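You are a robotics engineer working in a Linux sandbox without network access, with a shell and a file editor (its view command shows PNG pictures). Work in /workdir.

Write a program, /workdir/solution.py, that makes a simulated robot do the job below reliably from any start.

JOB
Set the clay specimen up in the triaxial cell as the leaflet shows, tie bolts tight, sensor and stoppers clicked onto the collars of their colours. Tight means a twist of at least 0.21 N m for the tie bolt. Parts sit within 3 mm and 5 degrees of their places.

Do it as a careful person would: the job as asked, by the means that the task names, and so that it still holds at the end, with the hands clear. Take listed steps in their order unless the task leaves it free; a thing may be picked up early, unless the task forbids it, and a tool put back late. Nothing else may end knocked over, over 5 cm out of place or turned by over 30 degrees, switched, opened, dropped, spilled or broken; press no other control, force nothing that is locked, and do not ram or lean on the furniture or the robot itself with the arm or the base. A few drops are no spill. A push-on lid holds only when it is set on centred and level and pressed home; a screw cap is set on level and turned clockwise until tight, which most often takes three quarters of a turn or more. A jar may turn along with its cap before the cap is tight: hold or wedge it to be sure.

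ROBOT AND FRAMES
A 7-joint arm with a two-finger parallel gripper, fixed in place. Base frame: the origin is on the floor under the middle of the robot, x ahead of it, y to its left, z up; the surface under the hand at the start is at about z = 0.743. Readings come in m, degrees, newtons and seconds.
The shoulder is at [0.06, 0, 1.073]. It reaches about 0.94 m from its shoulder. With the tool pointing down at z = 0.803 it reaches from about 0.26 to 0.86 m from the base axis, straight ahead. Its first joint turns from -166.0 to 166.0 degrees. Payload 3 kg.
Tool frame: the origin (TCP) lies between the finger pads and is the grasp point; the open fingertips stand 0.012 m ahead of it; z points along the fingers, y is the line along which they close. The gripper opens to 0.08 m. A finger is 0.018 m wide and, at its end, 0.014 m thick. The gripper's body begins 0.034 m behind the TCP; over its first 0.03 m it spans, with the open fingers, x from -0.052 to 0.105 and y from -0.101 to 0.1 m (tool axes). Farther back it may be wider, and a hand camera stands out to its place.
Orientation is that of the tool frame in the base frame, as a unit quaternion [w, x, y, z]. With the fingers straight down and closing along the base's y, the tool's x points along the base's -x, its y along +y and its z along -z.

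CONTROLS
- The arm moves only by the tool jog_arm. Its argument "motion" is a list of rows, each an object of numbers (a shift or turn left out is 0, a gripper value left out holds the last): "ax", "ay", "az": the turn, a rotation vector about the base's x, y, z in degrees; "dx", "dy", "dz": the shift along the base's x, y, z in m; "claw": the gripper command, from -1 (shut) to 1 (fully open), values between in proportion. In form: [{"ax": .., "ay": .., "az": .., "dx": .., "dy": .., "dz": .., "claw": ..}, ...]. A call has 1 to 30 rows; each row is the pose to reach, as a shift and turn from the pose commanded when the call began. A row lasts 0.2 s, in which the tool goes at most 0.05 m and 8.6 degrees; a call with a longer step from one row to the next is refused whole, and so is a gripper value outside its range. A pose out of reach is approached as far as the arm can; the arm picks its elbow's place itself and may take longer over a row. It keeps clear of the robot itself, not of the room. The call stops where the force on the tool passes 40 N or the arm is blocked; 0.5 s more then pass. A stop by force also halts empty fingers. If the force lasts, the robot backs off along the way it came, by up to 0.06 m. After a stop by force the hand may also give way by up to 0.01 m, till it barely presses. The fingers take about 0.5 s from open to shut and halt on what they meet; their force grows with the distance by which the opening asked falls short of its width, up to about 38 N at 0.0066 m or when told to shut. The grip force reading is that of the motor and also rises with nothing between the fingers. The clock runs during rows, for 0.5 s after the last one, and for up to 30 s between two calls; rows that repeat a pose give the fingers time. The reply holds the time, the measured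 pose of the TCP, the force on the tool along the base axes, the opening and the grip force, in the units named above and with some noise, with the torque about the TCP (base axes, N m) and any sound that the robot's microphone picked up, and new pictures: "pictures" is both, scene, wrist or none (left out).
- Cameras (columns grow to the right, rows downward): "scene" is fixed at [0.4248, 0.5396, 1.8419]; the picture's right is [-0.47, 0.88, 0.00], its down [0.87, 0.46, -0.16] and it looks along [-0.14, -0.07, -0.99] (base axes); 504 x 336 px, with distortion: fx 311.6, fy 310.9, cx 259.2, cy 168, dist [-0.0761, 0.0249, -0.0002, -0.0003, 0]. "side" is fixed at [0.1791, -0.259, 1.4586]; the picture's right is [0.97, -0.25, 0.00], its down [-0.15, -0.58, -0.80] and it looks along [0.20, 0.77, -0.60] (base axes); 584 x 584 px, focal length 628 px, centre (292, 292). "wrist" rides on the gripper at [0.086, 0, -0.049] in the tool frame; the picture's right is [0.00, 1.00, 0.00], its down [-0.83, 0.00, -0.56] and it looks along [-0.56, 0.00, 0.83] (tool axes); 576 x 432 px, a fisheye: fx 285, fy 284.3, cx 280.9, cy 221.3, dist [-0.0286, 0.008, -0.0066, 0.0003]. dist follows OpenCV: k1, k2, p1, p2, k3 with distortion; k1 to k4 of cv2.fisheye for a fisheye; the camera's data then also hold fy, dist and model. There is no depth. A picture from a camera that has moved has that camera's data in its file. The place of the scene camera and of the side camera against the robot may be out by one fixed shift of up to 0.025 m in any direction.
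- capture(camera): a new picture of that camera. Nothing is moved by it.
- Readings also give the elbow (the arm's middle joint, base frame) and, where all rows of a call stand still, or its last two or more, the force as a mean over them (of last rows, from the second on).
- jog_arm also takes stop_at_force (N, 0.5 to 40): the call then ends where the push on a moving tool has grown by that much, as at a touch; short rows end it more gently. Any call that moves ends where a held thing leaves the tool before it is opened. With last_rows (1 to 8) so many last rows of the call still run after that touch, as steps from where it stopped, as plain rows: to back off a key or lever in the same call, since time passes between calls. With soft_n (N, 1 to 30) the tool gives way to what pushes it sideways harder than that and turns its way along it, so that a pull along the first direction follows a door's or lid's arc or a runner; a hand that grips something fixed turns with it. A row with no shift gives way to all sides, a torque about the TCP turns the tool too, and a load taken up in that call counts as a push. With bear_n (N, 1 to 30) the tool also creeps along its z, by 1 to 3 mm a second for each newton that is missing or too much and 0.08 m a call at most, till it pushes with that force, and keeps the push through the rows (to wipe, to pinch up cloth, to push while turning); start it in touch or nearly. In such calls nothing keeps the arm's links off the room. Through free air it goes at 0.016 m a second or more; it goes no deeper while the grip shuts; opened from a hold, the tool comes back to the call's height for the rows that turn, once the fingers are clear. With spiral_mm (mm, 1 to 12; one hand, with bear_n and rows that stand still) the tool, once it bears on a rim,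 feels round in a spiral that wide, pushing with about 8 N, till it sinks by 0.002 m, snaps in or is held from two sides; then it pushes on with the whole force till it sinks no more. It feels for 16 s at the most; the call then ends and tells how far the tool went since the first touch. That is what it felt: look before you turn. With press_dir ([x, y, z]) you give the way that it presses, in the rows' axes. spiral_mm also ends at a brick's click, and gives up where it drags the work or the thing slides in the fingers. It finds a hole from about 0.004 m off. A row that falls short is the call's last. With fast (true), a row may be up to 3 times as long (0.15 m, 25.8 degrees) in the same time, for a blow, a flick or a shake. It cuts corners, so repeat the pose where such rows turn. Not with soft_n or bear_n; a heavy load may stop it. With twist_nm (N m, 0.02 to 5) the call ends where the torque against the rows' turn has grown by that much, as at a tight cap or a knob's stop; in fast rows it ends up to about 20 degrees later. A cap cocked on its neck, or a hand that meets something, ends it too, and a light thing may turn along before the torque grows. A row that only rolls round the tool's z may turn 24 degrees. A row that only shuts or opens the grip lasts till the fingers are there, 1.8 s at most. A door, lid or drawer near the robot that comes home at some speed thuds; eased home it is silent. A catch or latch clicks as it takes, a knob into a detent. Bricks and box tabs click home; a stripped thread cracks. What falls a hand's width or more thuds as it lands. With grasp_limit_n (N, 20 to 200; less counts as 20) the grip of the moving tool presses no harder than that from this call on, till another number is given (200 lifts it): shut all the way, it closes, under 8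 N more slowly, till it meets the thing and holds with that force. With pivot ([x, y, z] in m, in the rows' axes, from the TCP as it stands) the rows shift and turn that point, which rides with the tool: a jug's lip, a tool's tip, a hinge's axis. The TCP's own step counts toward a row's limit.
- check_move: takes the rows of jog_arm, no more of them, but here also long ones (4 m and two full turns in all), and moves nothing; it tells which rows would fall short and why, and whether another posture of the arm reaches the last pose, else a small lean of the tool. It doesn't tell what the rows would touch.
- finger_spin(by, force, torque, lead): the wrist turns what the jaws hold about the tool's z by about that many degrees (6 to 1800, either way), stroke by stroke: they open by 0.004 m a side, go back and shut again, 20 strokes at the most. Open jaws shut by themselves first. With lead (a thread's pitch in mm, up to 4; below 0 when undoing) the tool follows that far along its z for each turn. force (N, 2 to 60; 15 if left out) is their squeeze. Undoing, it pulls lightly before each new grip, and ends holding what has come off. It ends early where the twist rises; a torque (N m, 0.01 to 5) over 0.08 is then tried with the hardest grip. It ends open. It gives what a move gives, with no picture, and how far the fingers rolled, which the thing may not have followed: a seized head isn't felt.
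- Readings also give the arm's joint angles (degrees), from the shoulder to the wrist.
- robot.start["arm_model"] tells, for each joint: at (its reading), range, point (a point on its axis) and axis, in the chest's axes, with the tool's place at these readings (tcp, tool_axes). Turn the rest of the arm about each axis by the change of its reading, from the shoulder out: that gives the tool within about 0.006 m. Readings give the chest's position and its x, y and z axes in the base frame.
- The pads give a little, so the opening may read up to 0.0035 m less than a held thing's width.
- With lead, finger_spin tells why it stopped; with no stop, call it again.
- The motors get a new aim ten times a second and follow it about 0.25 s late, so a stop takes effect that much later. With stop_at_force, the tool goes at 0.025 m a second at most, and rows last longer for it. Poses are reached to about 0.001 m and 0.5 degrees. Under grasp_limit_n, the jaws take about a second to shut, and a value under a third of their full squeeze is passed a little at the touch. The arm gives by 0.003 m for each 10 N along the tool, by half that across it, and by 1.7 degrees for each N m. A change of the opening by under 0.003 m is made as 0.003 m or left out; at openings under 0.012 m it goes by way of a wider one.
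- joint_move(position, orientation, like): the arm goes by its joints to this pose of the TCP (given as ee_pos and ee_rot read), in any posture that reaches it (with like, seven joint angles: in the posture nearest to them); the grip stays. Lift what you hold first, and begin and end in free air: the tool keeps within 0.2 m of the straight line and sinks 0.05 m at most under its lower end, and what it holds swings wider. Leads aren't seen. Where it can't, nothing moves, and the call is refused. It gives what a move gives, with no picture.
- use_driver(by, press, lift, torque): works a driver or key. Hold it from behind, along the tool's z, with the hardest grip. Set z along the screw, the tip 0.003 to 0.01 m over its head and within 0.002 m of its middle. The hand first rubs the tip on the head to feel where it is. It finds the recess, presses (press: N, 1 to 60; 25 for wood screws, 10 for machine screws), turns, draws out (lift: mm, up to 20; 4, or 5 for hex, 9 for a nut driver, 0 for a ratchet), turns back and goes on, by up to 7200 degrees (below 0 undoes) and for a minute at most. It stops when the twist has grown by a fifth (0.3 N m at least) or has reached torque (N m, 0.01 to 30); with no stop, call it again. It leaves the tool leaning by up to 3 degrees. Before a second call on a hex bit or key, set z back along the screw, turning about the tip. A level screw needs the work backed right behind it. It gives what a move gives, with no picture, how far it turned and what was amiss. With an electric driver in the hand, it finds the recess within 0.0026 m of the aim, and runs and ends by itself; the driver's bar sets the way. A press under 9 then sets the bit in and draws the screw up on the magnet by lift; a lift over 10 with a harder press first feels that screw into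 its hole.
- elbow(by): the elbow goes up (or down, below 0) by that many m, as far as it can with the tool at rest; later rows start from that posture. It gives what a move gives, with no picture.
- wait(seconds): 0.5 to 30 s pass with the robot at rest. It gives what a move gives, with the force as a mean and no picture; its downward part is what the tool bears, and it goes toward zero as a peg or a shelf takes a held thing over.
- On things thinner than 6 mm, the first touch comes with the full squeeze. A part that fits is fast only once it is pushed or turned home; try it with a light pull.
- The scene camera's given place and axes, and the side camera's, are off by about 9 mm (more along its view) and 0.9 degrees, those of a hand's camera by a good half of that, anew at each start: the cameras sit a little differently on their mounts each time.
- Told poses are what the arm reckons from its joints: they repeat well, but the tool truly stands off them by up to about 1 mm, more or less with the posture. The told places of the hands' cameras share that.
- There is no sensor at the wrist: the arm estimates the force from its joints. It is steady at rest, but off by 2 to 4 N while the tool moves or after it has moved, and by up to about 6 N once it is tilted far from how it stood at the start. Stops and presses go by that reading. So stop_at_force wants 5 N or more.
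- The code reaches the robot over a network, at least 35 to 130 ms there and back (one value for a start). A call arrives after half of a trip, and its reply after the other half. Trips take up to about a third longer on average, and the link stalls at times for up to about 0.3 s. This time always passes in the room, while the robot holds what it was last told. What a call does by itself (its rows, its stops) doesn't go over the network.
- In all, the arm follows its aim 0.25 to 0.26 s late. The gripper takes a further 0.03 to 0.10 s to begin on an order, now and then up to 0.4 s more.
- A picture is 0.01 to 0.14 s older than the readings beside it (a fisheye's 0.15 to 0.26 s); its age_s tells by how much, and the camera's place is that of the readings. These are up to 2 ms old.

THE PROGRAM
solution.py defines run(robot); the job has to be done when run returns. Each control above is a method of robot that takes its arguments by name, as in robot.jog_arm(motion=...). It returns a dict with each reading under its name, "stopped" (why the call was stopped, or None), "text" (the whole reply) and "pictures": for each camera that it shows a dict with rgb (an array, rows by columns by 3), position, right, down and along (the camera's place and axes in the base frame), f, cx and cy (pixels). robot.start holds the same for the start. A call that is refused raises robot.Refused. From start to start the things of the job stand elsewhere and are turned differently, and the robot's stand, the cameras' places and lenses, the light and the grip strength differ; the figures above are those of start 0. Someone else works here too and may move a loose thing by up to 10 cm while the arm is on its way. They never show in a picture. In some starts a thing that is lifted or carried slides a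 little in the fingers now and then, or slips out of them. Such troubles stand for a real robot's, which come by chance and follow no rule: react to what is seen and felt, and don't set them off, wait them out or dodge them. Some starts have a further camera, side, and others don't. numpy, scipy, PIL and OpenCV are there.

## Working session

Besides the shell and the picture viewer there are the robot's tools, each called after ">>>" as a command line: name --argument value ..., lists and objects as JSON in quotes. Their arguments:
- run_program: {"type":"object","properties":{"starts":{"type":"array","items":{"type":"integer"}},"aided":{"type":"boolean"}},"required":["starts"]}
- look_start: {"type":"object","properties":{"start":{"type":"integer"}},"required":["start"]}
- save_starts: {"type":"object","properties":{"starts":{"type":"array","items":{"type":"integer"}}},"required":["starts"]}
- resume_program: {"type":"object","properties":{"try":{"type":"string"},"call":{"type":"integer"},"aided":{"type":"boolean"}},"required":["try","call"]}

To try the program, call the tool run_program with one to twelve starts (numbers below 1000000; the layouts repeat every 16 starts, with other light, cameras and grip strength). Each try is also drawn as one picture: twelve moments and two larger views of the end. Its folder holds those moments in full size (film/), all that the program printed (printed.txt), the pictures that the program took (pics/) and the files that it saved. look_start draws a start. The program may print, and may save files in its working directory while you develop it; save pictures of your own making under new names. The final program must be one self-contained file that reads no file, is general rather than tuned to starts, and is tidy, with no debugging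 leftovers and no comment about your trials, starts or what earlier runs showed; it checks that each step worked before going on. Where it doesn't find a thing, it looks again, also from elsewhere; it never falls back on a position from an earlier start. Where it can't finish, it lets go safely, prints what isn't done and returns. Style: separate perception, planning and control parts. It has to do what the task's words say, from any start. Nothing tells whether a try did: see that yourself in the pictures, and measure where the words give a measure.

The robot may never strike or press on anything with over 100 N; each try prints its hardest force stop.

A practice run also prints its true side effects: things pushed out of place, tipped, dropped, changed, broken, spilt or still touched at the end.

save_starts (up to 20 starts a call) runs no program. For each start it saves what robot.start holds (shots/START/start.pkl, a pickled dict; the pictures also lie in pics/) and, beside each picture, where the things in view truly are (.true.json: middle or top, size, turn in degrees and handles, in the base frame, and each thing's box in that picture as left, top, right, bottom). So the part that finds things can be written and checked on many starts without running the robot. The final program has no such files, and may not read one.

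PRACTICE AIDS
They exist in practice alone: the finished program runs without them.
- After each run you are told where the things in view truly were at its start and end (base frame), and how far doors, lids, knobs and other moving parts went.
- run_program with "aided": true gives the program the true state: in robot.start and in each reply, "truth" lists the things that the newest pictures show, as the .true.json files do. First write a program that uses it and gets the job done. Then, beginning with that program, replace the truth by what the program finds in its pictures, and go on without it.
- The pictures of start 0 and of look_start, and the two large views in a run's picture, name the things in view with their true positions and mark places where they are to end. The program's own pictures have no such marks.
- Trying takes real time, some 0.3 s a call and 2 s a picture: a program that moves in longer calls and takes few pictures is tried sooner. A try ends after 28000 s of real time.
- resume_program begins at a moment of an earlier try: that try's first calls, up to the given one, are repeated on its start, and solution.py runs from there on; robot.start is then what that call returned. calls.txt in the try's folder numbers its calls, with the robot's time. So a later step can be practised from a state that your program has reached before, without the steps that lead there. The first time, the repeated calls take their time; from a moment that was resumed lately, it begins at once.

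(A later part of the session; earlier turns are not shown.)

```bash
cd /workdir && cat src/b_* src/d_* src/e_*
```

```text
# ======================================================================================
# Shapes
# ======================================================================================

class Drum:
    """An upright cylinder or tube in a part's own frame, given in millimetres."""

    def __init__(self, radius, bottom, top, at=(0, 0), bore=0.0, colour=None, edges="bts", weight=1):
        self.radius, self.bottom, self.top, self.bore = radius * MM, bottom * MM, top * MM, bore * MM
        self.at = np.array(at, float) * MM
        self.colour = colour
        self.edges = edges  # which edges show: b(ottom), t(op), s(ides), i(nner top)
        self.weight = weight  # how many times its rings count in a fit

    def ring(self, radius, z, spacing):
        a = np.linspace(0, 2 * np.pi, max(8, int(2 * np.pi * radius / spacing)), endpoint=False)
        c, s = np.cos(a), np.sin(a)
        return np.c_[self.at[0] + radius * c, self.at[1] + radius * s, z + 0 * a], np.c_[-s, c, 0 * a]

    def outline(self, eye, spacing):
        """Runs of edge points with their tangents, as seen from the eye."""
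        rings = {"b": (self.radius, self.bottom), "t": (self.radius, self.top), "i": (self.bore, self.top)}
        runs = [self.ring(*rings[edge], spacing / self.weight) for edge in self.edges if edge in rings]
        toward = eye[:2] - self.at
        if "s" in self.edges and np.linalg.norm(toward) > 1.05 * self.radius:
            half = np.arccos(self.radius / np.linalg.norm(toward))
            for a in np.arctan2(toward[1], toward[0]) + np.array([-half, half]):
                foot = self.at + self.radius * np.array([np.cos(a), np.sin(a)])
                runs.append(line_run(np.r_[foot, self.bottom], np.r_[foot, self.top], spacing))
        return runs

    def hides(self, points, eye, grow):
        ray, offset = eye - points, points[:, :2] - self.at
        a = (ray[:, :2] ** 2).sum(1) + 1e-14
        b = (ray[:, :2] * offset).sum(1)
        square = b * b - a * ((offset ** 2).sum(1) - (self.radius + grow) ** 2)
        root = np.sqrt(np.maximum(square, 0))
        ends = (np.array([[self.bottom - grow], [self.top + grow]]) - points[:, 2]) / (ray[:, 2] + 1e-12)
        enter = np.maximum(np.maximum((-b - root) / a, ends.min(0)), 0)
        leave = np.minimum(np.minimum((-b + root) / a, ends.max(0)), 1)
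        return (square > 0) & (enter < leave)

    def gap_to(self, points):
        r = np.linalg.norm(points[:, :2] - self.at, axis=1)
        across = np.maximum(r - self.radius, self.bore - r if self.bore else -1)
        along = np.maximum(points[:, 2] - self.top, self.bottom - points[:, 2])
        return outside_distance(np.c_[across, along])

    def skin(self, spacing):
        """Points on the surface."""
        count = max(1, int(np.ceil((self.top - self.bottom) / spacing)))
        rings = [(self.radius, z) for z in np.linspace(self.bottom, self.top, count + 1)]
        rings += itertools.product(np.arange(self.radius - spacing, self.bore, -spacing), (self.bottom, self.top))
        return np.vstack([self.ring(r, z, spacing)[0] for r, z in rings])

    def core(self):
        """Points well inside, which show the solid's colour from any side."""
        r = (self.radius + self.bore) / 2
        heights = self.bottom + np.array([0.3, 0.7]) * (self.top - self.bottom)
        return np.vstack([self.ring(r, z, 1.0)[0] for z in heights])


class Sphere(Drum):
    """A ball that rests on its frame's origin."""

    def __init__(self, radius):
        super().__init__(radius, 0, 2 * radius)

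    def outline(self, eye, spacing):
        points, tangents = self.ring(self.radius, 0.0, spacing)
        R = aligning(UP, eye - self.radius * UP)
        return [(points @ R.T + self.radius * UP, tangents @ R.T)]

    def hides(self, points, eye, grow):
        ray, offset = unit(eye - points), self.radius * UP - points
        nearest = np.maximum((ray * offset).sum(1), 0)[:, None] * ray
        return np.linalg.norm(offset - nearest, axis=1) < 0.98 * self.radius + grow


class Block:
    """A box in a part's own frame, given in millimetres."""

    def __init__(self, low, high, colour=None, edges="t"):
        self.low, self.high = np.array(low, float) * MM, np.array(high, float) * MM
        self.colour = colour
        self.edges = edges  # which edges show: b(ottom), t(op)

    def outline(self, eye, spacing):
        (x0, y0, z0), (x1, y1, z1) = self.low, self.high
        runs = []
        for edge in self.edges:
            z = z1 if edge == "t" else z0
            corners = np.array([[x0, y0, z], [x1, y0, z], [x1, y1, z], [x0, y1, z]])
            runs += [line_run(corners[i - 1], corners[i], spacing) for i in range(4)]
        return runs

    def hides(self, points, eye, grow):
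        ends = (np.array([[self.low - grow], [self.high + grow]]) - points) / (eye - points + 1e-12)
        return np.maximum(ends.min(0).max(1), 0) < np.minimum(ends.max(0).min(1), 1)

    def gap_to(self, points):
        return outside_distance(np.maximum(points - self.high, self.low - points))

    def skin(self, spacing):
        counts = np.ceil((self.high - self.low) / spacing).astype(int) + 1
        points = grid(*map(np.linspace, self.low, self.high, counts))
        return points[self.gap_to(points) > -1e-9]

    def core(self):
        return self.low + grid([0.1, 0.3, 0.7, 0.9], [0.25, 0.75], [0.9]) * (self.high - self.low)


class Easel(Block):
    """A box whose front leans back, so that its top edge stands at y = back."""

    def __init__(self, low, high, back):
        super().__init__(low, high)
        self.back = back * MM
        self.front = unit(np.array([0, self.low[2] - self.high[2], self.back - self.low[1]]))

    def outline(self, eye, spacing):
        (x0, y0, z0), (x1, _, z1) = self.low, self.high
        corners = np.array([[x0, y0, z0], [x1, y0, z0], [x1, self.back, z1], [x0, self.back, z1]])
        return [line_run(corners[i - 1], corners[i], spacing) for i in range(4)]

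    def hides(self, points, eye, grow):
        before, eye_before = (points - self.low) @ self.front, (eye - self.low) @ self.front
        through = points + (before / (before - eye_before + 1e-12))[:, None] * (eye - points)
        return (before * np.sign(eye_before) < -MM) & (super().gap_to(through) < grow)

    def gap_to(self, points):
        return np.maximum(super().gap_to(points), (points - self.low) @ self.front)


class Lines:
    """Straight edges without a body: each path is a list of corners in millimetres."""

    colour = None

    def __init__(self, *paths):
        self.paths = [np.array(path, float) * MM for path in paths]

    def outline(self, eye, spacing):
        return [line_run(a, b, spacing) for path in self.paths for a, b in zip(path, path[1:])]

    def hides(self, points, eye, grow):
        return np.zeros(len(points), bool)


def grid(*axes):
    return np.stack(np.meshgrid(*axes, indexing="ij"), -1).reshape(-1, len(axes))


def line_run(start, end, spacing):
    count = max(1, int(np.linalg.norm(end - start) / spacing))
    shares = (np.arange(count)[:, None] + 0.5) / count
    return start + shares * (end - start), np.tile(unit(end - start), (count, 1))


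def outside_distance(excess):
    return np.linalg.norm(np.maximum(excess, 0), axis=1) + np.minimum(excess.max(1), 0)


class Shape:
    """A rigid thing made of drums and blocks."""

    def __init__(self, *solids, fused=(), clear=False):
        self.solids = solids + tuple(fused)
        self.fused = fused  # solids cast in one piece, with no edges between their tops
        self.clear = clear

    def outline(self, eye, spacing):
        """The edge points that the eye sees, and their tangents."""
        runs = [run for solid in self.solids for run in solid.outline(eye, spacing)]
        points, tangents = (np.vstack(column) for column in zip(*runs))
        seen = ~self.hides(points, eye, -0.1 * MM)
        for solid in self.fused:
            seen &= (solid.gap_to(points - 0.2 * MM * UP) > -0.1 * MM) | (solid.gap_to(points) > 0.1 * MM)
        return points[seen], tangents[seen]

    def hides(self, points, eye, grow):
        if self.clear:
            return np.zeros(len(points), bool)
        return np.any([solid.hides(points, eye, grow) for solid in self.solids], axis=0)

    def gap_to(self, points):
        return np.min([solid.gap_to(points) for solid in self.solids], axis=0)

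    def skin(self, spacing):
        return np.vstack([solid.skin(spacing) for solid in self.solids])

    def points(self):
        return self.skin(10 * MM)

    def middle(self):
        return (self.points.min(0) + self.points.max(0)) / 2

    def radius(self):
        return np.linalg.norm(self.points - self.middle, axis=1).max()


# ======================================================================================
# Perception
# ======================================================================================

FAINT_EDGE = 0.04  # a relative change of colour per pixel that the grain can make too
OPPONENTS = np.array([[0.58, 0.58, 0.58], [1.2, -1.2, 0], [0.7, 0.7, -1.4]], np.float32).T  # hue counts more


def sample(image, pixels):
    """Bilinear samples of an image at any array of pixels; zero outside of it."""
    flat = np.asarray(pixels, np.float32).reshape(-1, 2)
    width = 1024
    padded = np.vstack([flat, np.zeros((width - len(flat) % width, 2), np.float32)])
    values = cv2.remap(image, padded.reshape(-1, width, 2), None, cv2.INTER_LINEAR)
    return values.reshape((-1,) + image.shape[2:])[:len(flat)].reshape(pixels.shape[:-1] + image.shape[2:])


def ramp(value, low, high):
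    return np.clip((value - low) / (high - low), 0, 1)


def edge_directions(rgb):
    """For each pixel the doubled angle of its edge as a vector, near zero where no edge is."""
    image = np.log(cv2.GaussianBlur(rgb, (0, 0), 0.6) + 20) @ OPPONENTS
    gx, gy = (cv2.Sobel(image, cv2.CV_32F, *order, scale=1 / 8) for order in ((1, 0), (0, 1)))
    xx, yy, xy = (cv2.GaussianBlur(g.sum(2), (0, 0), 1.0) for g in (gx * gx, gy * gy, gx * gy))
    return np.dstack([xx - yy, 2 * xy]) / (xx + yy + 2 * np.median(xx + yy))[..., None]


def colour_maps(rgb, valid):
    """For each colour of the parts, how much each pixel looks like it (0 to 1)."""
    usual = np.median(rgb[valid > 0], axis=0)
    r, g, b = np.moveaxis(np.log(rgb + 4) - 0.5 * np.log(usual / usual.mean()), 2, 0)
    light = rgb.mean(2) / usual.mean()
    maps = {
        "blue": ramp(b - r, 0.25, 0.6) * ramp(b - g, 0.05, 0.2),
        "red": ramp(r - g, 0.45, 0.65) * ramp(g - b, 0.6, 0.4),
        "clay": ramp(r - g, 0.1, 0.22) * ramp(r - g, 0.65, 0.52) * ramp(g - b, -0.06, 0.04) * ramp(light, 1.05, 0.85),
        "brass": np.maximum(ramp(g - b, 0.25, 0.42) * ramp(r - g, -0.05, 0.1), ramp(light, 1.4, 1.7)),
        "black": ramp(light, 0.85, 0.65) * ramp(np.abs(r - b + 0.04), 0.35, 0.2),
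    }
    return {name: (value * valid).astype(np.float32) for name, value in maps.items()}


def is_hidden(points, eye, things):
    """Which points have one of the things, given as (shape, pose), between them and the eye."""
    hidden = np.zeros(len(points), bool)
    rays = unit(points - eye)
    for shape, T in things:
        near = np.linalg.norm(np.cross(rays, apply(T, shape.middle) - eye), axis=1) < shape.radius + MM
        if near.any():
            back = inverse(T)
            hidden[near] |= shape.hides(apply(back, points[near]), apply(back, eye), MM)
    return hidden


class View:
    """A picture with its camera. `cover` lists what hides a share of it, as (shape, pose)."""

    def __init__(self, picture):
        axes = np.array([picture["right"], picture["down"], picture["along"]], float).T
        self.told = pose(picture["position"], Rotation.from_matrix(axes).as_matrix())
        self.pose = self.told
        self.focal = np.array([picture["f"], picture.get("fy", picture["f"])])
        self.centre = np.array([picture["cx"], picture["cy"]])
        self.lens = np.array(picture.get("dist", np.zeros(5)), float)
        self.fisheye = picture.get("model") == "fisheye"
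        self.tool, self.cover = None, []
        rgb = np.asarray(picture["rgb"], np.float32)
        self.rgb = cv2.GaussianBlur(rgb, (0, 0), 0.7)
        self.valid = self.lit_area(rgb)
        self.edges = edge_directions(self.rgb) * self.valid[..., None]
        self.colours = colour_maps(self.rgb, self.valid)

    def lit_area(self, rgb):
        """1 where the lens draws the room, 0 in the black corners and at the border."""
        labels, _ = ndimage.label(cv2.blur(rgb.max(2), (5, 5)) < 12)
        corners = labels[[0, 0, -1, -1], [0, -1, 0, -1]]
        lit = ~np.isin(labels, corners[corners > 0])
        return ndimage.binary_erosion(lit, iterations=8).astype(np.float32)

    @property
    def eye(self):
        return self.pose[:3, 3]

    def carried_to(self, tool, hidden_by):
        """The view as if the tool had stood elsewhere, with all that hides things moved along."""
        view, move = copy.copy(self), tool @ inverse(self.tool)
        view.tool, view.pose = tool, move @ self.pose
        view.cover = [(shape, move @ T) for shape, T in self.cover + hidden_by]
        return view

    def pixels(self, local):
        """Pixels of points given in the camera's axes."""
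        x, y, z, k = local[..., 0], local[..., 1], local[..., 2], self.lens
        r = np.hypot(x, y) + 1e-9
        if self.fisheye:
            angle = np.minimum(np.arctan2(r, z), 1.5)
            t = angle * angle
            scale = angle * (1 + t * (k[0] + t * (k[1] + t * (k[2] + t * k[3])))) / r
        else:
            z = np.maximum(z, 0.4 * r)
            t = (r / z) ** 2
            scale = (1 + t * (k[0] + t * (k[1] + t * k[4]))) / z
        return local[..., :2] * scale[..., None] * self.focal + self.centre

    def project(self, points):
        return self.pixels(apply(inverse(self.pose), points))

    def shows(self, points, hidden_by=()):
        """Which points lie in the picture with nothing in front of them."""
        inside = sample(self.valid, self.project(points)) > 0.99
        return inside & ~is_hidden(points, self.eye, list(self.cover) + list(hidden_by))

    def pixel_size(self, point):
        return float(np.linalg.norm(point - self.eye) / self.focal[0])

    def normals(self, points, tangents):
        """The pixels of edge points, and the directions across the edge there."""
        pixels = self.project(points)
        along = unit(self.project(points + 1e-4 * tangents) - pixels)
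        return pixels, np.stack([along[..., 1], -along[..., 0]], -1)

    def nearest_edges(self, pixels, normals, reach):
        """How far along each normal the likeliest edge lies, and its weight from 0 to 1."""
        steps = np.arange(-np.ceil(2 * reach) - 1.5, np.ceil(2 * reach) + 1.6, 0.5)
        along = np.stack([-normals[:, 1], normals[:, 0]], -1)
        across = pixels[:, None] + steps[:, None] * normals[:, None]
        profile = np.mean([sample(self.rgb, across + t * along[:, None]) for t in (-1.5, 0, 1.5)], axis=0)
        slope = np.linalg.norm((profile[:, 2:] - profile[:, :-2]) @ OPPONENTS, axis=2)
        slope /= profile.mean((1, 2))[:, None] + 20
        before, here, after = slope[:, :-2], slope[:, 1:-1], slope[:, 2:]
        merit = ((here >= before) & (here > after)) * np.sqrt(here) * here ** 2 / (here ** 2 + FAINT_EDGE ** 2)
        merit *= np.exp(-0.5 * (steps[2:-2] / reach) ** 2)
        best = np.arange(len(pixels)), merit.argmax(1)
        curve = np.minimum(before[best] - 2 * here[best] + after[best], -1e-9)
        offsets = steps[2:-2][best[1]] + np.clip(0.25 * (before[best] - after[best]) / curve, -0.5, 0.5)
        return offsets, (merit[best] > 0) * here[best] ** 2 / (here[best] ** 2 + FAINT_EDGE ** 2)


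class EdgeMatch:
    """A shape's outline in one view, tied to the edges found near it."""

    def __init__(self, view, shape, T, reach, hidden_by=()):
        spacing = 2.5 * view.pixel_size(T[:3, 3])
        points, tangents = shape.outline(apply(inverse(T), view.eye), spacing)
        seen = view.shows(apply(T, points), hidden_by) | (shape is OPEN_PADS)
        self.view, self.points, self.share = view, points[seen], seen.mean()
        pixels, self.normals = view.normals(apply(T, self.points), tangents[seen] @ T[:3, :3].T)
        self.offsets, self.weights = view.nearest_edges(pixels, self.normals, reach)
        self.found = pixels + self.offsets[:, None] * self.normals

    def errors(self, T):
        return ((self.view.project(apply(T, self.points)) - self.found) * self.normals).sum(1)


def robust_solve(errors, values, weights, slack, scale):
    """Gauss-Newton steps on pixel errors, outliers set aside; slack bounds each value loosely."""
    base = errors(values)
    J = np.array([errors(values + 0.02 * e) - base for e in np.eye(len(values))]).T / 0.02
    prior = np.diag(1 / np.square(slack))
    step = np.zeros(len(values))
    for _ in range(4):
        w = weights / (1 + ((base + J @ step) / scale) ** 2) ** 2
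        step = -np.linalg.solve(J.T @ (J * w[:, None]) + prior, J.T @ (w * base) + prior @ values)
    return values + step


def nudged(T, values, about=None):
    """T shifted by values[:3] (mm) and turned by values[3:] about a point (its origin)."""
    about = T[:3, 3] if about is None else about
    R = turn(*values[3:6])
    return pose(about + values[:3] * MM - R @ about, R) @ T


FIXED = 1e-4
ON_BENCH = (20, 20, FIXED, FIXED, FIXED, 10)  # slack of a fit: shifts in mm, then turns
LEANING = (5, 5, FIXED, 2, 2, FIXED)
ANY_WAY = (5, 5, 5, 3, 3, 10)


def fit(shape, T, views, slack=ON_BENCH, reaches=(3, 2, 1.5, 1, 1), hidden_by=(), axes=None):
    """The pose near T at which the outline lies on the pictures' edges.

    The slack is given along the axes of the pose `axes`, and the shape turns about its origin.
    """
    axes = pose(T[:3, 3]) if axes is None else axes
    local = inverse(axes) @ T
    values = np.zeros(6)
    for reach in reaches:
        matches = [EdgeMatch(view, shape, axes @ nudged(local, values), reach, hidden_by) for view in views]

        def errors(trial):
            moved = axes @ nudged(local, trial)
            return np.concatenate([match.errors(moved) for match in matches])

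        weights = np.concatenate([match.weights for match in matches])
        values = robust_solve(errors, values, weights, slack, reach)
    return axes @ nudged(local, values)


def colour_scores(shape, T, shifts, view):
    """How well the shape's colours show, for each shift of it."""
    scores = [sample(view.colours[solid.colour], view.project(apply(T, solid.core()) + shifts[:, None])).mean(1)
              for solid in shape.solids if solid.colour]
    return np.mean(scores, axis=0) if scores else np.ones(len(shifts))


def edge_support(shape, T, shifts, view, hidden_by, spacing):
    """How long a stretch of the outline has edges under it, for each shift, and how long a stretch is in view."""
    points, tangents = shape.outline(apply(inverse(T), view.eye), spacing)
    points, tangents = apply(T, points), tangents @ T[:3, :3].T
    seen = view.shows(points, hidden_by)
    if seen.mean() < 0.25 and seen.sum() * spacing < 80 * view.pixel_size(T[:3, 3]):
        return np.zeros(len(shifts)), 0.0
    points, tangents = points[seen], tangents[seen]
    nx, ny = view.normals(points, tangents)[1].T
    weights = 1 - (unit(points - view.eye) * tangents).sum(1) ** 2  # foreshortened edges count less
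    found = sample(view.edges, view.project(points + shifts[:, None]))
    return found[..., 0] @ (weights * (nx * nx - ny * ny)) + found[..., 1] @ (weights * 2 * nx * ny), weights.sum()


def match_scores(shape, T, shifts, views, hidden_by=(), spacing=4.0):
    """How well the pictures bear out the shape at T (0 to 1), for each shift of it."""
    edge, colour, total = np.zeros(len(shifts)), np.zeros(len(shifts)), 1e-9
    for view in views:
        found, shown = edge_support(shape, T, shifts, view, hidden_by, spacing * view.pixel_size(T[:3, 3]))
        if shown:
            edge, colour, total = edge + found, colour + shown * colour_scores(shape, T, shifts, view), total + shown
    return edge / total * (0.3 + 0.7 * ramp(colour / total, 0.05, 0.5))


def match_score(shape, T, views, hidden_by=()):
    return float(match_scores(shape, T, np.zeros((1, 3)), views, hidden_by, spacing=2.5)[0])


def steps_about_zero(reach, step):
    return np.arange(-round(reach / step), round(reach / step) + 1) * step


def square_of_shifts(reach, step):
    return grid(steps_about_zero(reach, step), steps_about_zero(reach, step), [0.0])


def best_match(shape, poses, shifts, views, hidden_by=()):
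    """The best of the poses under all the shifts, as (score, pose)."""
    results = []
    for T in poses:
        scores = match_scores(shape, T, shifts, views, hidden_by)
        results.append((float(scores.max()), shifted(T, shifts[scores.argmax()])))
    return max(results, key=lambda result: result[0])


def find_base(view, bench):
    """The cell base in one picture: a blue ring round a steel middle, as (score, pose)."""
    places = grid(np.arange(-1.0, 1.0, 0.006), np.arange(-1.0, 1.0, 0.006), [bench + 30 * MM])
    places = places[(np.linalg.norm(places[:, :2], axis=1) < 1.0) & view.shows(places)]
    spokes = np.array([direction(angle) for angle in range(0, 360, 30)])
    ring, middle = (sample(view.colours["blue"], view.project(places[:, None] + radius * spokes)).mean(1)
                    for radius in (50 * MM, 30 * MM))
    merit, results = ring - middle, []
    for _ in range(3):
        centre = places[merit.argmax()]
        merit[np.linalg.norm(places - centre, axis=1) < 0.05] = -1
        poses = [pose(centre - 30 * MM * UP, turn(z=yaw)) for yaw in range(0, 360, 3)]
        _, T = best_match(BASE, poses, square_of_shifts(0.009, 0.003), [view])
        T = fit(BASE, T, [view], slack=(20, 20, 5, FIXED, FIXED, 10))
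        results.append((match_score(BASE, T, [view]), T))
    return max(results, key=lambda result: result[0])


def calibrate(views, base, correction, mount, afresh):
    """How the hand's camera truly sits, and the base's pose, from views of the base and the open fingers."""
    values = np.r_[np.zeros(6), correction[:3, 3] / MM, turn_vector(correction[:3, :3])]
    slack = (30, 30, 30, FIXED, FIXED, 10, 8, 8, 15, 1, 1, 1)

    def adopt(trial):
        change = pose(trial[6:9] * MM, turn(*trial[9:]))
        for view in views:
            view.pose = view.told @ change
        return change, nudged(base, trial)

    def solve(on_base, on_pads, scale):
        def errors(trial):
            moved = adopt(trial)[1]
            return np.concatenate([match.errors(moved) for match in on_base]
                                  + [match.errors(match.view.told @ inverse(mount)) for match in on_pads])

        weights = np.concatenate([match.weights for match in on_base] + [0.3 * match.weights for match in on_pads])
        return robust_solve(errors, values, weights, slack, scale)

    if afresh:  # the camera may be too far out for the views to agree, so each is first matched by itself
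        scores, poses = zip(*(find_moved(BASE, base, [view], 0.03, 4) for view in views))
        ties = [EdgeMatch(view, BASE, T, 2) for view, score, T in zip(views, scores, poses)
                if score > max(scores) - 0.25]
        for scale in (30, 10, 3):
            values = solve(ties, [], scale)
    for reach in (10, 8, 6) * afresh + (4, 3, 2, 1.5, 1, 1):
        T = adopt(values)[1]
        values = solve([EdgeMatch(view, BASE, T, min(reach, 3)) for view in views],
                       [EdgeMatch(view, OPEN_PADS, view.told @ inverse(mount), reach) for view in views], reach)
    return adopt(values)


def best_views(views, point, count):
    """The views that show the point from nearest by."""
    showing = [view for view in views if view.shows(point[None])[0]]
    return sorted(showing, key=lambda view: view.pixel_size(point))[:count]


def share_shown(shape, T, view, hidden_by):
    points, _ = shape.outline(apply(inverse(T), view.eye), 3 * MM)
    return view.shows(apply(T, points), hidden_by).mean()


def candidates(shape, rests, places, views, hidden_by=(), count=4, slack=ON_BENCH):
    """The likeliest poses of a shape that rests at one of the places, as (score, pose), best first.

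    A rest is a pose over a place, with the shape's coloured body above that place.
    """
    coloured = [solid for solid in shape.solids if solid.colour]
    if coloured:
        cores = [apply(rest, coloured[0].core()) for rest in rests]
        probes = np.unique(np.round([core.mean(0) + 0.7 * (core[0] - core.mean(0)) for core in cores], 2), axis=0)
        shown = [sample(view.colours[coloured[0].colour], view.project(places[:, None] + probes[:8])).mean(1)
                 for view in views]
        places = places[np.sort(shown, axis=0)[-min(2, len(views))] > 0.4]
    tiles = np.unique(np.floor(places[:, :2] / 0.06), axis=0, return_inverse=True)[1].ravel()
    rough = []
    for tile in np.unique(tiles):
        here = places[tiles == tile]
        centre = here.mean(0)
        near = best_views(views, centre + 0.03 * UP, 4)
        rough.append(best_match(shape, [shifted(rest, centre) for rest in rests], here - centre, near, hidden_by))
    results, tried = [], []
    for _, T in sorted(rough, key=lambda result: -result[0]):
        place = T[:3, 3] - next(rest for rest in rests if np.allclose(rest[:3, :3], T[:3, :3]))[:3, 3]
        if len(results) < count and all(np.linalg.norm(place - other) > 0.02 for other in tried):
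            tried.append(place)
            near = best_views(views, place + 0.03 * UP, 6) or views
            _, T = best_match(shape, [shifted(rest, place) for rest in rests], square_of_shifts(0.006, 0.0015),
                              near, hidden_by)
            T = fit(shape, T, near, slack, hidden_by=hidden_by)
            evidence = sum(share_shown(shape, T, view, hidden_by) for view in near)
            results.append((match_score(shape, T, near, hidden_by) * min(evidence / 2, 1.0), T))
    return sorted(results, key=lambda result: -result[0])


def find_moved(shape, before, views, reach=0.12, angle=40):
    """A large thing that has been shifted and turned by up to so much, as (score, pose)."""
    poses = [before @ pose(rotation=turn(z=yaw)) for yaw in steps_about_zero(angle, 2)]
    _, T = best_match(shape, poses, square_of_shifts(reach, 0.003), best_views(views, before[:3, 3], 2) or views)
    T = fit(shape, T, views, reaches=(5, 3, 2, 1.5, 1))
    return match_score(shape, T, views), T


def find_leaflet(views, base):
    """The leaflet on its stand behind the base, as (score, pose)."""
    poses = [base @ pose((0, 0.15, 0), turn(z=yaw)) for yaw in np.arange(-12, 13, 1.5)]
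    _, T = best_match(LEAFLET, poses, square_of_shifts(0.25, 0.005), best_views(views, poses[0][:3, 3], 3))
    T = fit(LEAFLET, T, views, reaches=(5, 3, 2, 1.5, 1))
    return match_score(LEAFLET, T, views), T


def find_holder(places, views, hidden_by):
    """The parts holder, from the bolts that stand in it, as (score, pose)."""
    results = [(0.0, None)]
    for _, bolt in candidates(BOLT, [pose(10 * MM * UP)], places, views, hidden_by, slack=LEANING):
        foot = bolt[:3, 3]
        poses = [pose(foot, turn(z=yaw)) @ pose(-MM * np.array(place))
                 for yaw in range(0, 360, 2) for place in HOLDER_BOLTS]
        near = best_views(views, foot, 3) or views
        _, T = best_match(HOLDER, poses, square_of_shifts(0.002, 0.002), near, hidden_by)
        T = fit(HOLDER, T, views, hidden_by=hidden_by)
        results.append((match_score(HOLDER, T, near, hidden_by), T))
    return max(results, key=lambda result: result[0])
```

```bash
cd /workdir && ./r.sh 20:1 500 710 down click seat press 'in hand' gap set 2>&1 | head -150; cat r.sh rep.py rec.py ed.py
```

```text
502 t1549 down steel ball [0.4 0.4 3.1] [0 3.2 0 ] [0.2, -1.8, 0.0]
505 t1552 down steel ball [0.3 -0.6 3.2] [-2.8 1.6 0 ] [0.6, -1.1, 0.3]
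508 t1556 down steel ball [0.8 -0 3.2] [-2.8 -1.6 0 ] [0.1, -1.3, 0.7]
511 t1559 down steel ball [0.5 -0.1 2.9] [-0 -3.2 0 ] [0.6, -1.1, 0.7]
514 t1563 down steel ball [-0.2 0.7 1.4] [2.8 -1.6 0 ] [1.0, -1.8, 4.4]
521 t1579 seat steel ball err [-0 -0.3 -1.2] tilt 0.1/1 0.43 [0.1 0.3 -0.2] 0.727
521 t1579 step set the blue stopper in 
533 t1598 gap blue stopper 0.0209 34.6
535 t1600 in hand blue stopper err [0.9 -0.2 -0.6] tilt 88.7/90 0.804 moved [0.1 -0.3 -0.3] 1.2
535 t1600 set blue stopper [67 52 -53 131 -14 -5 86]
542 t1612 in hand blue stopper err [2.5 -2.2 -0.1] tilt 3.3/1 0.791 moved [1.3 -1 -0.2] 3.1
544 t1614 in hand blue stopper err [2.7 -1.9 0.2] tilt 0.8/2 0.788 moved [0 -0.1 0.1] 0.5
546 t1616 in hand blue stopper err [2.6 -2 0.1] tilt 0.1/1 0.788 moved [0.1 -0.1 0 ] 0.1
548 t1620 down blue stopper [-0.3 -0.3 14 ] [0 0 0] [0.2, -2.0, 1.8]
550 t1621 in hand blue stopper err [2.5 -2.4 -0.7] tilt 0.1/1 0.775 moved [0.1 -0.1 0 ] 0.0
552 t1625 down blue stopper [-0.4 -0.1 14.1] [0 0 0] [0.3, -1.2, 1.3]
554 t1626 in hand blue stopper err [2.6 -2.6 0.2] tilt 0.4/1 0.782 moved [0.1 0 0 ] 0.3
556 t1630 down blue stopper [0.1 -0.9 13.1] [1.6 0 0 ] [0.9, -1.2, 0.0]
559 t1633 down blue stopper [-0.4 0.2 14 ] [-1.6 0 0 ] [0.4, -1.3, 0.4]
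562 t1636 down blue stopper [-0.3 -0.3 14.1] [0.8 1.4 0 ] [0.2, -1.0, 1.0]
565 t1640 down blue stopper [0.6 0.1 14.2] [-0.8 -1.4 0 ] [0.2, -1.0, 1.7]
568 t1643 down blue stopper [-0.6 -0.3 14.1] [-0.8 1.4 0 ] [1.2, -1.0, 1.9]
571 t1647 down blue stopper [0.7 -1.1 12.5] [0.8 -1.4 0 ] [1.9, -2.1, 1.7]
574 t1650 down blue stopper [0 -0.6 14.1] [2.8 1.6 0 ] [1.4, -1.5, 1.4]
577 t1653 down blue stopper [0.1 0.1 14.1] [0 3.2 0 ] [0.8, -0.8, 2.0]
580 t1657 down blue stopper [0.1 0.4 14.2] [-2.8 1.6 0 ] [1.6, -0.9, 1.6]
583 t1660 down blue stopper [0.1 0.3 14 ] [-2.8 -1.6 0 ] [0.7, -1.5, 1.5]
586 t1664 down blue stopper [-0.5 -0.2 14.1] [-0 -3.2 0 ] [1.0, -2.0, 1.4]
589 t1669 down blue stopper [-0.2 -0.9 1.7] [2.8 -1.6 0 ] [1.2, -3.2, 2.9]
590 t1670 click blue stopper [-0.1 -0.9 1.4] [-0.3, -5.0, 10.2] None
591 t1671 click blue stopper [0.1 -1.6 0.2] [-0.6, -6.0, 16.2] snap
601 t1687 seat blue stopper err [-0.4 0 0.2] tilt 0.5/0 0.68 [0.3 -0 0.7] 0.486
601 t1687 step set the pressure sensor in 
607 t1697 pick pressure sensor yaw=179.1760575606688, pitch=-48 [-41 31 5 134 134 35 12]
614 t1709 confirm pressure sensor err [-0.1 -0.1 -0.1] tilt 90.0/90 0.805
616 t1712 confirm pressure sensor err [-0 -0.3 -0.1] tilt 90.0/90 0.703
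618 t1715 gap pressure sensor 0.0211 34.9
620 t1717 grip pressure sensor 36.8 36.8 [-0 -0 0] 0.0372
620 t1717 grip pressure sensor 36.8 35.9 [-0.3 -0 0.2] 0.113
620 t1717 in hand pressure sensor err [-0.1 -0.6 -0 ] tilt 89.9/90 0.81 moved [0.2 -0.2 0.2] 0.2
620 t1717 set pressure sensor [3 30 1 123 138 17 -153]
625 t1727 grip pressure sensor 35.1 31.2 [2.3 0.1 -1.5] 2.92
625 t1727 grip pressure sensor 35.1 35.7 [-0.4 -0 0.3] 0.248
625 t1727 in hand pressure sensor err [0.3 0.3 -1.1] tilt 2.1/0 0.782 moved [-0.2 -0.2 -0.3] 2.0
627 t1729 grip pressure sensor 68.2 61 [2.2 -0.1 -1.5] 2.79
627 t1729 grip pressure sensor 68.2 71.4 [-1 -0 0.6] 1.05
627 t1729 in hand pressure sensor err [0.3 -0.5 -1.1] tilt 0.1/2 0.753 moved [0 0 -0] 0.2
629 t1732 grip pressure sensor 99.9 94.9 [1 -0 -0.7] 1.18
629 t1732 grip pressure sensor 99.9 105 [-1.4 -0 0.8] 1.45
629 t1732 in hand pressure sensor err [0.1 -0.5 -0.1] tilt 1.4/2 0.729 moved [0.2 0.1 0.2] 1.0
631 t1737 down pressure sensor [0.8 0.3 1.3] [0 0 0] [-0.1, -0.9, 1.6]
632 t1737 click pressure sensor [0.6 0.2 1.1] [0.6, -1.2, 7.6] None
633 t1738 click pressure sensor [0.8 0.2 0.9] [-2.6, -0.9, 14.6] None
634 t1739 click pressure sensor [0.9 -0.3 0 ] [-0.3, -3.3, 19.1] snap
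645 t1759 seat pressure sensor err [-0.2 -0.4 0.1] tilt 0.2/0 0.608 [0.1 0.1 0.6] 0.182
645 t1759 step set the red stopper in 
654 t1773 gap red stopper 0.0205 35.3
656 t1775 in hand red stopper err [-1 0.8 -1.3] tilt 94.4/90 0.175 moved [-0.5 0.6 -0 ] 4.4
659 t1784 in hand red stopper err [-0.3 0.4 0.4] tilt 85.4/86 0.225 moved [0.5 -0.4 0 ] 4.8
661 t1786 in hand red stopper err [-0.5 0.6 -0.2] tilt 89.7/90 0.225 moved [-0 0 -0] 0.2
663 t1788 in hand red stopper err [0 0 0.1] tilt 89.7/90 0.202 moved [-0 0 0] 0.0
665 t1791 down red stopper [0.2 0.7 0.5] [0 0 0] [0.6, -1.7, 3.0]
666 t1793 step set the red stopper in 
678 t1811 gap red stopper 0.0209 34.8
680 t1813 in hand red stopper err [-0.2 0.9 0.1] tilt 89.3/90 0.776 moved [0.2 0.2 -0 ] 0.9
680 t1813 set red stopper [-10 32 1 121 72 42 -138]
685 t1821 in hand red stopper err [0 0 -0.7] tilt 0.8/1 0.673 moved [-0.1 -0.2 -0.1] 0.8
687 t1825 in hand red stopper err [-0.4 0.1 -0.3] tilt 0.3/0 0.795 moved [0.1 0.1 0.1] 0.2
689 t1827 in hand red stopper err [-0.2 0.1 -0.3] tilt 0.1/0 0.795 moved [-0 0 0] 0.2
691 t1832 down red stopper [-0 -0.2 1.3] [0 0 0] [0.1, -2.1, 2.3]
692 t1832 click red stopper [0.2 -0.1 1.1] [-1.5, -1.2, 8.9] None
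693 t1833 click red stopper [0.2 -0.2 0.9] [-4.2, -0.8, 16.5] None
694 t1834 click red stopper [0.2 0.1 0.2] [-5.4, 0.1, 21.5] snap
705 t1855 seat red stopper err [0.2 -0 0.4] tilt 0.6/0 0.676 [0.3 -0 0.8] 0.562
#!/bin/bash
# r.sh RUN:start from to [filters]
r=$1; a=$2; b=$3; shift 3
python3 /workdir/rep.py $r "$@" | awk -v a=$a -v b=$b '$1>=a && $1<=b' | grep -v 'watch.* 0\.[3-9]' | sed -e 's/ c[0-9]* / /; s/Grasp(//; s/, side=0//; s/, by_ends=False)//; s/porous //; s/  */ /g; s/\[ /[/g; s/\([0-9]\)\.\([] ]\)/\1\2/g' | cut -c1-${W:-160}
import sys
from dv import *
exec(open('src/a_base.py').read())
np.set_printoptions(suppress=True,linewidth=200,precision=2)
MID={'porous disc':3.15,'clay specimen':38,'top platen':8,'cell wall':65,'cell head':21,'tie bolt':88,'loading piston':44.5,'steel ball':8,'blue stopper':19,'red stopper':19,'pressure sensor':26}
def tname(n): return next((k for k in list(MID)+['cell base','parts holder'] if k in n),n)
def report(d,flt=None):
    L=load(d); cur=[]; n=0; t=0
    for k,kw,r in L:
        if k!='note':
            n+=k!='start'
            if isinstance(r,dict):
                t=r.get('time_s',t)
                if r.get('pictures') and r.get('truth'): cur=r['truth']
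                if r.get('stopped') and 'stop_at_force' not in kw: print(n,'   STOP',k,r['stopped'][:150])
            else: print(n,'   REFUSED',k,r[:200])
            continue
        kind,name,T,rest,cpu=r; s=''
        if kind=='step': rest=()
        if flt and not any(f in name or f==kind for f in flt): continue
        if T is not None:
            tn=tname(name); c=apply(T,[0,-.021,.023] if tn=='cell base' else [0,0,MID.get(tn,22.5)*MM])
            xs=[x for x in cur if x['name']==tn]
            if xs:
                x=min(xs,key=lambda x:np.linalg.norm(c-x['centre'])); tc=np.array(x['centre'])
                if tn=='cell head': tc=tc-0.0095*direction(x['yaw']+90)
                s='err %s tilt %.1f/%s'%(((c-tc)/MM).round(1),tilt(T),x['tilt'])
                if tn in('cell head','cell base'): s+=' yaw %.1f'%wrap(heading(T[:3,0])-x['yaw'],120)
        o=[]
        for x in rest:
            if isinstance(x,np.ndarray) and x.shape==(4,4) and T is None: pass
            elif isinstance(x,np.ndarray) and x.shape==(4,4): o.append('moved %s %.1f'%(((T[:3,3]-x[:3,3])/MM).round(1),angle_between(T[:3,2],x[:3,2])))
            elif isinstance(x,float): o.append('%.3g'%x)
            else: o.append(str(x)[:110])
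        print(n,'t%d c%d'%(t,cpu),kind,name,s,*o)
if __name__=='__main__':
    a=sys.argv[1].split(':')
    for d in runs(int(a[0])):
        if len(a)==1 or d.split('start')[1] in a[1].split(','): print('==',d); report(d,sys.argv[2:])


# ---- development recorder ----
import pickle as _pk, time as _tm, traceback as _tb
class _Rec:
    def __init__(s,robot):
        s._r=robot; s.Refused=robot.Refused; s.start=robot.start; s._f=open('log.pkl','wb'); s._n=0; s._w('start',{},robot.start)
    def _w(s,name,kw,r):
        if isinstance(r,dict):
            r=dict(r)
            if r.get('pictures'):
                r['pictures']={c:dict(p,rgb=cv2.imencode('.png',p['rgb'],[cv2.IMWRITE_PNG_COMPRESSION,1])[1]) for c,p in r['pictures'].items()}
        _pk.dump((name,kw,r),s._f); s._f.flush()
    def __getattr__(s,name):
        f=getattr(s._r,name)
        def call(**kw):
            try: r=f(**kw)
            except s.Refused as e:
                s._w(name,kw,str(e)); raise
            s._w(name,kw,r); return r
        return call
_R=[None]
def note(kind,name,T,*rest):
    _R[0]._w('note',{},(kind,name,T,tuple(str(x) if isinstance(x,Grasp) else x for x in rest),_tm.process_time()))
_run=run
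def run(robot):
    t=_tm.time(); c=_tm.process_time()
    _R[0]=_Rec(robot)
    try: _run(_R[0])
    except Exception as e:
        open('crash.txt','w').write(_tb.format_exc()); print('CRASH',repr(e)[:150],_tb.extract_tb(e.__traceback__)[-1].name)
    finally: print('real',round(_tm.time()-t),'cpu',round(_tm.process_time()-c))
def _dump(j):
    S=j.scene; l=lambda T:None if T is None else np.asarray(T).tolist()
    return dict(things={t.name:(l(t.pose),getattr(t.carrier,'name',None),l(getattr(t,'seat',None)),l(t.last_seen),getattr(t,'seated',False)) for t in S.things},mount=l(S.told_mount),C=l(S.correction),held=S.held and S.held.name,grip=l(S.grip),
      spots=l(S.spots),torques=list(j.torques.values()),bench=float(S.bench))
def _restore(j,st):
    S=j.scene; N={t.name:t for t in S.things}; a=lambda T:None if T is None else np.array(T)
    for n,(T,c,seat,*more) in st['things'].items():
        N[n].pose=a(T); N[n].carrier=N.get(c)
        if more: N[n].last_seen=a(more[0])
        if isinstance(N[n],Part):
            if more: N[n].seated=more[1]
            if N[n].seat is None: N[n].seat=seat
    S.told_mounts=[a(st['mount'])]*50; S.correction=a(st['C']); S.held=N.get(st['held']); S.grip=a(st['grip'])
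    S.spots=[a(x) for x in st.get('spots',[])]; S.bench=st.get('bench') or S.base.pose[2,3]
    j.torques=dict(zip(j.torques,st.get('torques',[0,0,0])))
    return N
if 'STATE' in globals():
    _init=Job.__init__
    def _i(s,robot):
        if not robot.start.get('pictures'): robot.start['pictures']=robot.capture(camera='wrist')['pictures']
        _init(s,robot); _restore(s,STATE)
    Job.__init__=_i
import glob
def sub(f,old,new,n=1):
    f=glob.glob(f'/workdir/src/{f}*.py')[0]; s=open(f).read()
    assert s.count(old)>=1 and (n==0 or s.count(old)==n),(f,old,s.count(old))
    open(f,'w').write(s.replace(old,new))
def block(f,start,end,new):
    f=glob.glob(f'/workdir/src/{f}*.py')[0]; s=open(f).read()
    assert s.count(start)==1,(start,s.count(start))
    a=s.index(start); b=len(s) if end is None else s.index(end,a+1)
    open(f,'w').write(s[:a]+new+s[b:])
```

```bash
cd /workdir && ./r.sh 20:1 440 548 2>&1 | head -90; cat /tmp/ld.py /tmp/g1.py
```

```text
440 t1455 grip loading piston 138 138 [-0 0 0] 0.0121
440 t1455 grip loading piston 138 122 [4.2 -0.2 -0.4] 2.3
440 t1455 in hand loading piston err [0.4 -0.1 0.1] tilt 0.1/1 0.677 moved [-0 -0 -0] 0.0
442 t1460 down loading piston [0.4 -0.4 44.8] [0 0 0] [2.0, -0.7, 1.0]
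443 t1464 press loading piston [1.2 -0.6 6.7] [-0.5, -1.0, 13.2]
444 t1465 press loading piston [1.3 -0.5 0.7] [-1.5, -0.9, 14.4]
445 t1466 press loading piston [1.3 -0.5 0.2] [-2.2, -0.9, 16.5]
452 t1482 base cell base err [0 0.2 0 ] tilt 0.0/0 yaw 0.3 0.786 moved [-0.5 -0.2 -0 ] 0.0
452 t1482 seat loading piston err [1 0.4 -1.2] tilt 1.6/1 0.69 [1.5 0 -0.3] 1.57
452 t1482 step set the steel ball in 
454 t1487 pick steel ball yaw=345, pitch=0 [-29 59 -0 71 0 50 -14]
457 t1492 confirm steel ball err [-1.8 0.2 0.5] tilt 0.0/0 0.672
459 t1495 confirm steel ball err [-2 0.3 0.5] tilt 0.0/0 0.687
461 t1497 gap steel ball 0.0143 34.6
463 t1499 grip steel ball 14.4 14.3 [0 0.1 0 ] 0.0351
463 t1499 grip steel ball 14.4 14.2 [0 0.1 0 ] 0.186
463 t1499 in hand steel ball err [-1.7 0.4 0.2] tilt 0.2/0 0.757 moved [0.2 0.2 -0 ] 0.1
463 t1499 set steel ball [2 27 -0 94 -0 59 -165]
467 t1508 grip steel ball 12.8 12.4 [0 0.1 0 ] 0.0711
467 t1508 grip steel ball 12.8 12.4 [-1.5 0 0.8] 0.156
467 t1508 in hand steel ball err [2.3 -1.4 1.2] tilt 0.1/0 0.675 moved [1.3 -0.5 -0 ] 0.1
469 t1510 grip steel ball 19 18.9 [0 0 0] 0.0269
469 t1510 grip steel ball 19 12.4 [8.4 0.4 16.6] 0.138
469 t1510 in hand steel ball err [2.7 -1.3 1.4] tilt 0.1/0 0.445 moved [0.1 -0.2 -0 ] 0.1
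471 t1512 grip steel ball 29.3 29.3 [-0 -0 0] 0.147
471 t1512 grip steel ball 29.3 28.8 [-1.3 -0.1 0.7] 0.268
471 t1512 in hand steel ball err [2.8 -1.3 0.9] tilt 0.2/0 0.571 moved [-0.1 -0 -0 ] 0.2
473 t1515 down steel ball [0.2 -0.6 3.4] [0 0 0] [1.5, -1.2, -0.2]
475 t1517 grip steel ball 23.7 23.7 [-0 -0 0] 0.174
475 t1517 grip steel ball 23.7 2.94 [8.6 -0.1 16.1] 0.0932
475 t1517 in hand steel ball err [2 -1.9 1.5] tilt 0.2/1 0.431 moved [-0 -0 -0] 0.2
477 t1519 down steel ball [-0.3 -0.3 3.7] [0 0 0] [1.4, -0.2, 0.4]
479 t1521 grip steel ball 23.7 23.8 [0 -0 0] 0.259
479 t1521 grip steel ball 23.7 21.9 [-1.5 -0.1 0.9] 0.0506
479 t1521 in hand steel ball err [2.3 -1.6 1.1] tilt 0.4/1 0.449 moved [-0.1 0 -0 ] 0.3
481 t1524 down steel ball [0.4 0.4 2.9] [1.6 0 0 ] [0.0, -0.3, 6.2]
484 t1527 down steel ball [-0.3 0.4 3.3] [-1.6 0 0 ] [1.5, 0.6, 0.0]
487 t1531 down steel ball [0.1 -0.2 3.4] [0.8 1.4 0 ] [0.2, 0.7, 0.5]
490 t1535 down steel ball [-0.1 -0 3.2] [-0.8 -1.4 0 ] [-0.2, 0.3, 1.1]
493 t1538 down steel ball [0.3 0.2 3.1] [-0.8 1.4 0 ] [0.5, -1.0, 0.3]
496 t1542 down steel ball [0.7 0.1 2.4] [0.8 -1.4 0 ] [2.2, -1.1, 5.3]
499 t1545 down steel ball [0.2 0.1 2.6] [2.8 1.6 0 ] [0.0, -1.4, 0.1]
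502 t1549 down steel ball [0.4 0.4 3.1] [0 3.2 0 ] [0.2, -1.8, 0.0]
505 t1552 down steel ball [0.3 -0.6 3.2] [-2.8 1.6 0 ] [0.6, -1.1, 0.3]
508 t1556 down steel ball [0.8 -0 3.2] [-2.8 -1.6 0 ] [0.1, -1.3, 0.7]
511 t1559 down steel ball [0.5 -0.1 2.9] [-0 -3.2 0 ] [0.6, -1.1, 0.7]
514 t1563 down steel ball [-0.2 0.7 1.4] [2.8 -1.6 0 ] [1.0, -1.8, 4.4]
521 t1579 base cell base err [0.1 0.4 0 ] tilt 0.0/0 yaw 0.3 0.782 moved [0.1 0.2 -0 ] 0.0
521 t1579 seat steel ball err [-0 -0.3 -1.2] tilt 0.1/1 0.43 [0.1 0.3 -0.2] 0.727
521 t1579 step set the blue stopper in 
524 t1585 pick blue stopper yaw=-118.02129300967655, pitch=-48 [-19 32 7 134 90 43 20]
529 t1592 confirm blue stopper err [0.4 0.2 -0.1] tilt 90.0/90 0.696
531 t1596 confirm blue stopper err [0.3 0.2 -0 ] tilt 90.0/90 0.729
533 t1598 gap blue stopper 0.0209 34.6
535 t1600 grip blue stopper 32 30.9 [1.2 0.1 -0.7] 1.75
535 t1600 grip blue stopper 32 31.8 [-0.6 -0 0.3] 0.483
535 t1600 in hand blue stopper err [0.9 -0.2 -0.6] tilt 88.7/90 0.804 moved [0.1 -0.3 -0.3] 1.2
535 t1600 set blue stopper [67 52 -53 131 -14 -5 86]
542 t1612 grip blue stopper 29.2 33.4 [1.9 0.1 -1.5] 4.33
542 t1612 grip blue stopper 29.2 39.5 [-0.9 -0.1 1.2] 3.42
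542 t1612 in hand blue stopper err [2.5 -2.2 -0.1] tilt 3.3/1 0.791 moved [1.3 -1 -0.2] 3.1
544 t1614 grip blue stopper 78.6 78.5 [-0 -0 0] 0.0625
544 t1614 grip blue stopper 78.6 68.7 [-0.3 -0 0.2] 0.427
544 t1614 in hand blue stopper err [2.7 -1.9 0.2] tilt 0.8/2 0.788 moved [0 -0.1 0.1] 0.5
546 t1616 grip blue stopper 118 118 [-0 0 0] 0.0238
546 t1616 grip blue stopper 118 105 [-0.2 0 0.2] 0.21
546 t1616 in hand blue stopper err [2.6 -2 0.1] tilt 0.1/1 0.788 moved [0.1 -0.1 0 ] 0.1
548 t1620 down blue stopper [-0.3 -0.3 14 ] [0 0 0] [0.2, -2.0, 1.8]
exec(open('/workdir/replay.py').read())
src=open('/workdir/rec.py').read(); exec(src[src.index('def _dump'):])
def split(LL):
    L=[]; N={}
    for l in LL:
        if l[0]=='note': N.setdefault(len(L)-1,[]).append(l[2])
        else: L.append(l)
    return L,N
MID={'porous disc':3.15,'clay specimen':38,'top platen':8,'cell wall':65,'cell head':21,'tie bolt':88,'loading piston':44.5,'steel ball':8,'blue stopper':19,'red stopper':19,'pressure sensor':26}
def terr(name,T,truth):
    tn=next(k for k in MID if k in name); c=apply(T,[0,0,MID[tn]*MM]); xs=[x for x in truth if x['name']==tn]
    if not xs: return np.full(3,np.nan)
    x=min(xs,key=lambda x:np.linalg.norm(c-x['centre'])); tc=np.array(x['centre'])
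    if tn=='cell head': tc=tc-0.0095*direction(x['yaw']+90)
    return (c-tc)/MM
def session(d,step=-1):
    """job restored at a 'step' note, calls, notes"""
    LL=load(d if '/' in d else 'runs/'+d); L,N=split(LL); j=Job(Fake(LL,0)) if L[0][2].get('pictures') else None
    if j is None:
        LL[0][2]['pictures']=L[1][2]['pictures']; j=Job(Fake(LL,0))
    st=[(c,n) for c,ns in N.items() for n in ns if n[0]=='step']
    c,n=st[step] if step<0 else [x for x in st if x[0]<=step][-1]
    P=_restore(j,n[3][0]); return j,j.scene,P,L,N
def wrist_calls(L): return [c for c,l in enumerate(L) if c and isinstance(l[2],dict) and 'wrist' in (l[2].get('pictures') or {})]
def truepose(x):
    tn=x['name']; R=turn(z=x['yaw'])
    if 45<x['tilt']<135: R=turn(z=x['yaw']+180)@turn(y=90)
    c=np.array(x['centre'])
    if tn=='cell head': c=c-0.0095*direction(x['yaw']+90)
    return pose(c,R)@pose([0,0,-MID[tn]*MM])
exec(open('/tmp/ld.py').read())
# replays in-hand measurement over recorded runs
def held_seqs(d):
    LL=load(d); L,N=split(LL); out=[]; cur=None; last={}
    for c in sorted(N):
        for n in N[c]:
            if n[0]=='confirm': last[n[1]]=n[2]
            if n[0]=='gap': cur=dict(name=n[1],c=c,pose=last[n[1]],calls=[]); out.append(cur)
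            if n[0]=='in hand' and cur: cur['calls'].append(c)
    return out
def go(d,names):
    seqs=held_seqs(d); j,S,P,L,N=session(d,0)
    st=[(c,n) for c,ns in N.items() for n in ns if n[0]=='step']
    for q in seqs:
        if not q['calls'] or names and not any(x in q['name'] for x in names): continue
        _restore(j,[x for x in st if x[0]<=q['c']][-1][1][3][0])
        p=P[q['name']]; p.pose=q['pose']; j.arm.reply=L[q['c']][2]; S.take(p,j.arm.tool)
        for c in [c for c in q['calls'][:6] if c-1 not in q['calls']]:
            t=time.time(); v=mkview(S,L[c][2]); S.measure_grip(v); T=v.tool@S.grip; g=NOTES[-3]; h=NOTES[-2]
            print(d[-10:],c,p.name[-12:],terr(p.name,T,v.truth).round(1),'swing %.1f'%np.degrees(np.arctan2(S.grip[0,2],-S.grip[2,2])),'ev %.0f %.0f'%g[3:5],g[5],'%.1f'%g[6],'%.0f'%h[4],h[5],'%.1f'%h[6],'%.1fs'%(time.time()-t))
if __name__=='__main__':
    a=sys.argv[1].split(':')
    for d in runs(int(a[0])):
        if len(a)==1 or d.split('start')[1] in a[1].split(','): go(d,sys.argv[2:])
```

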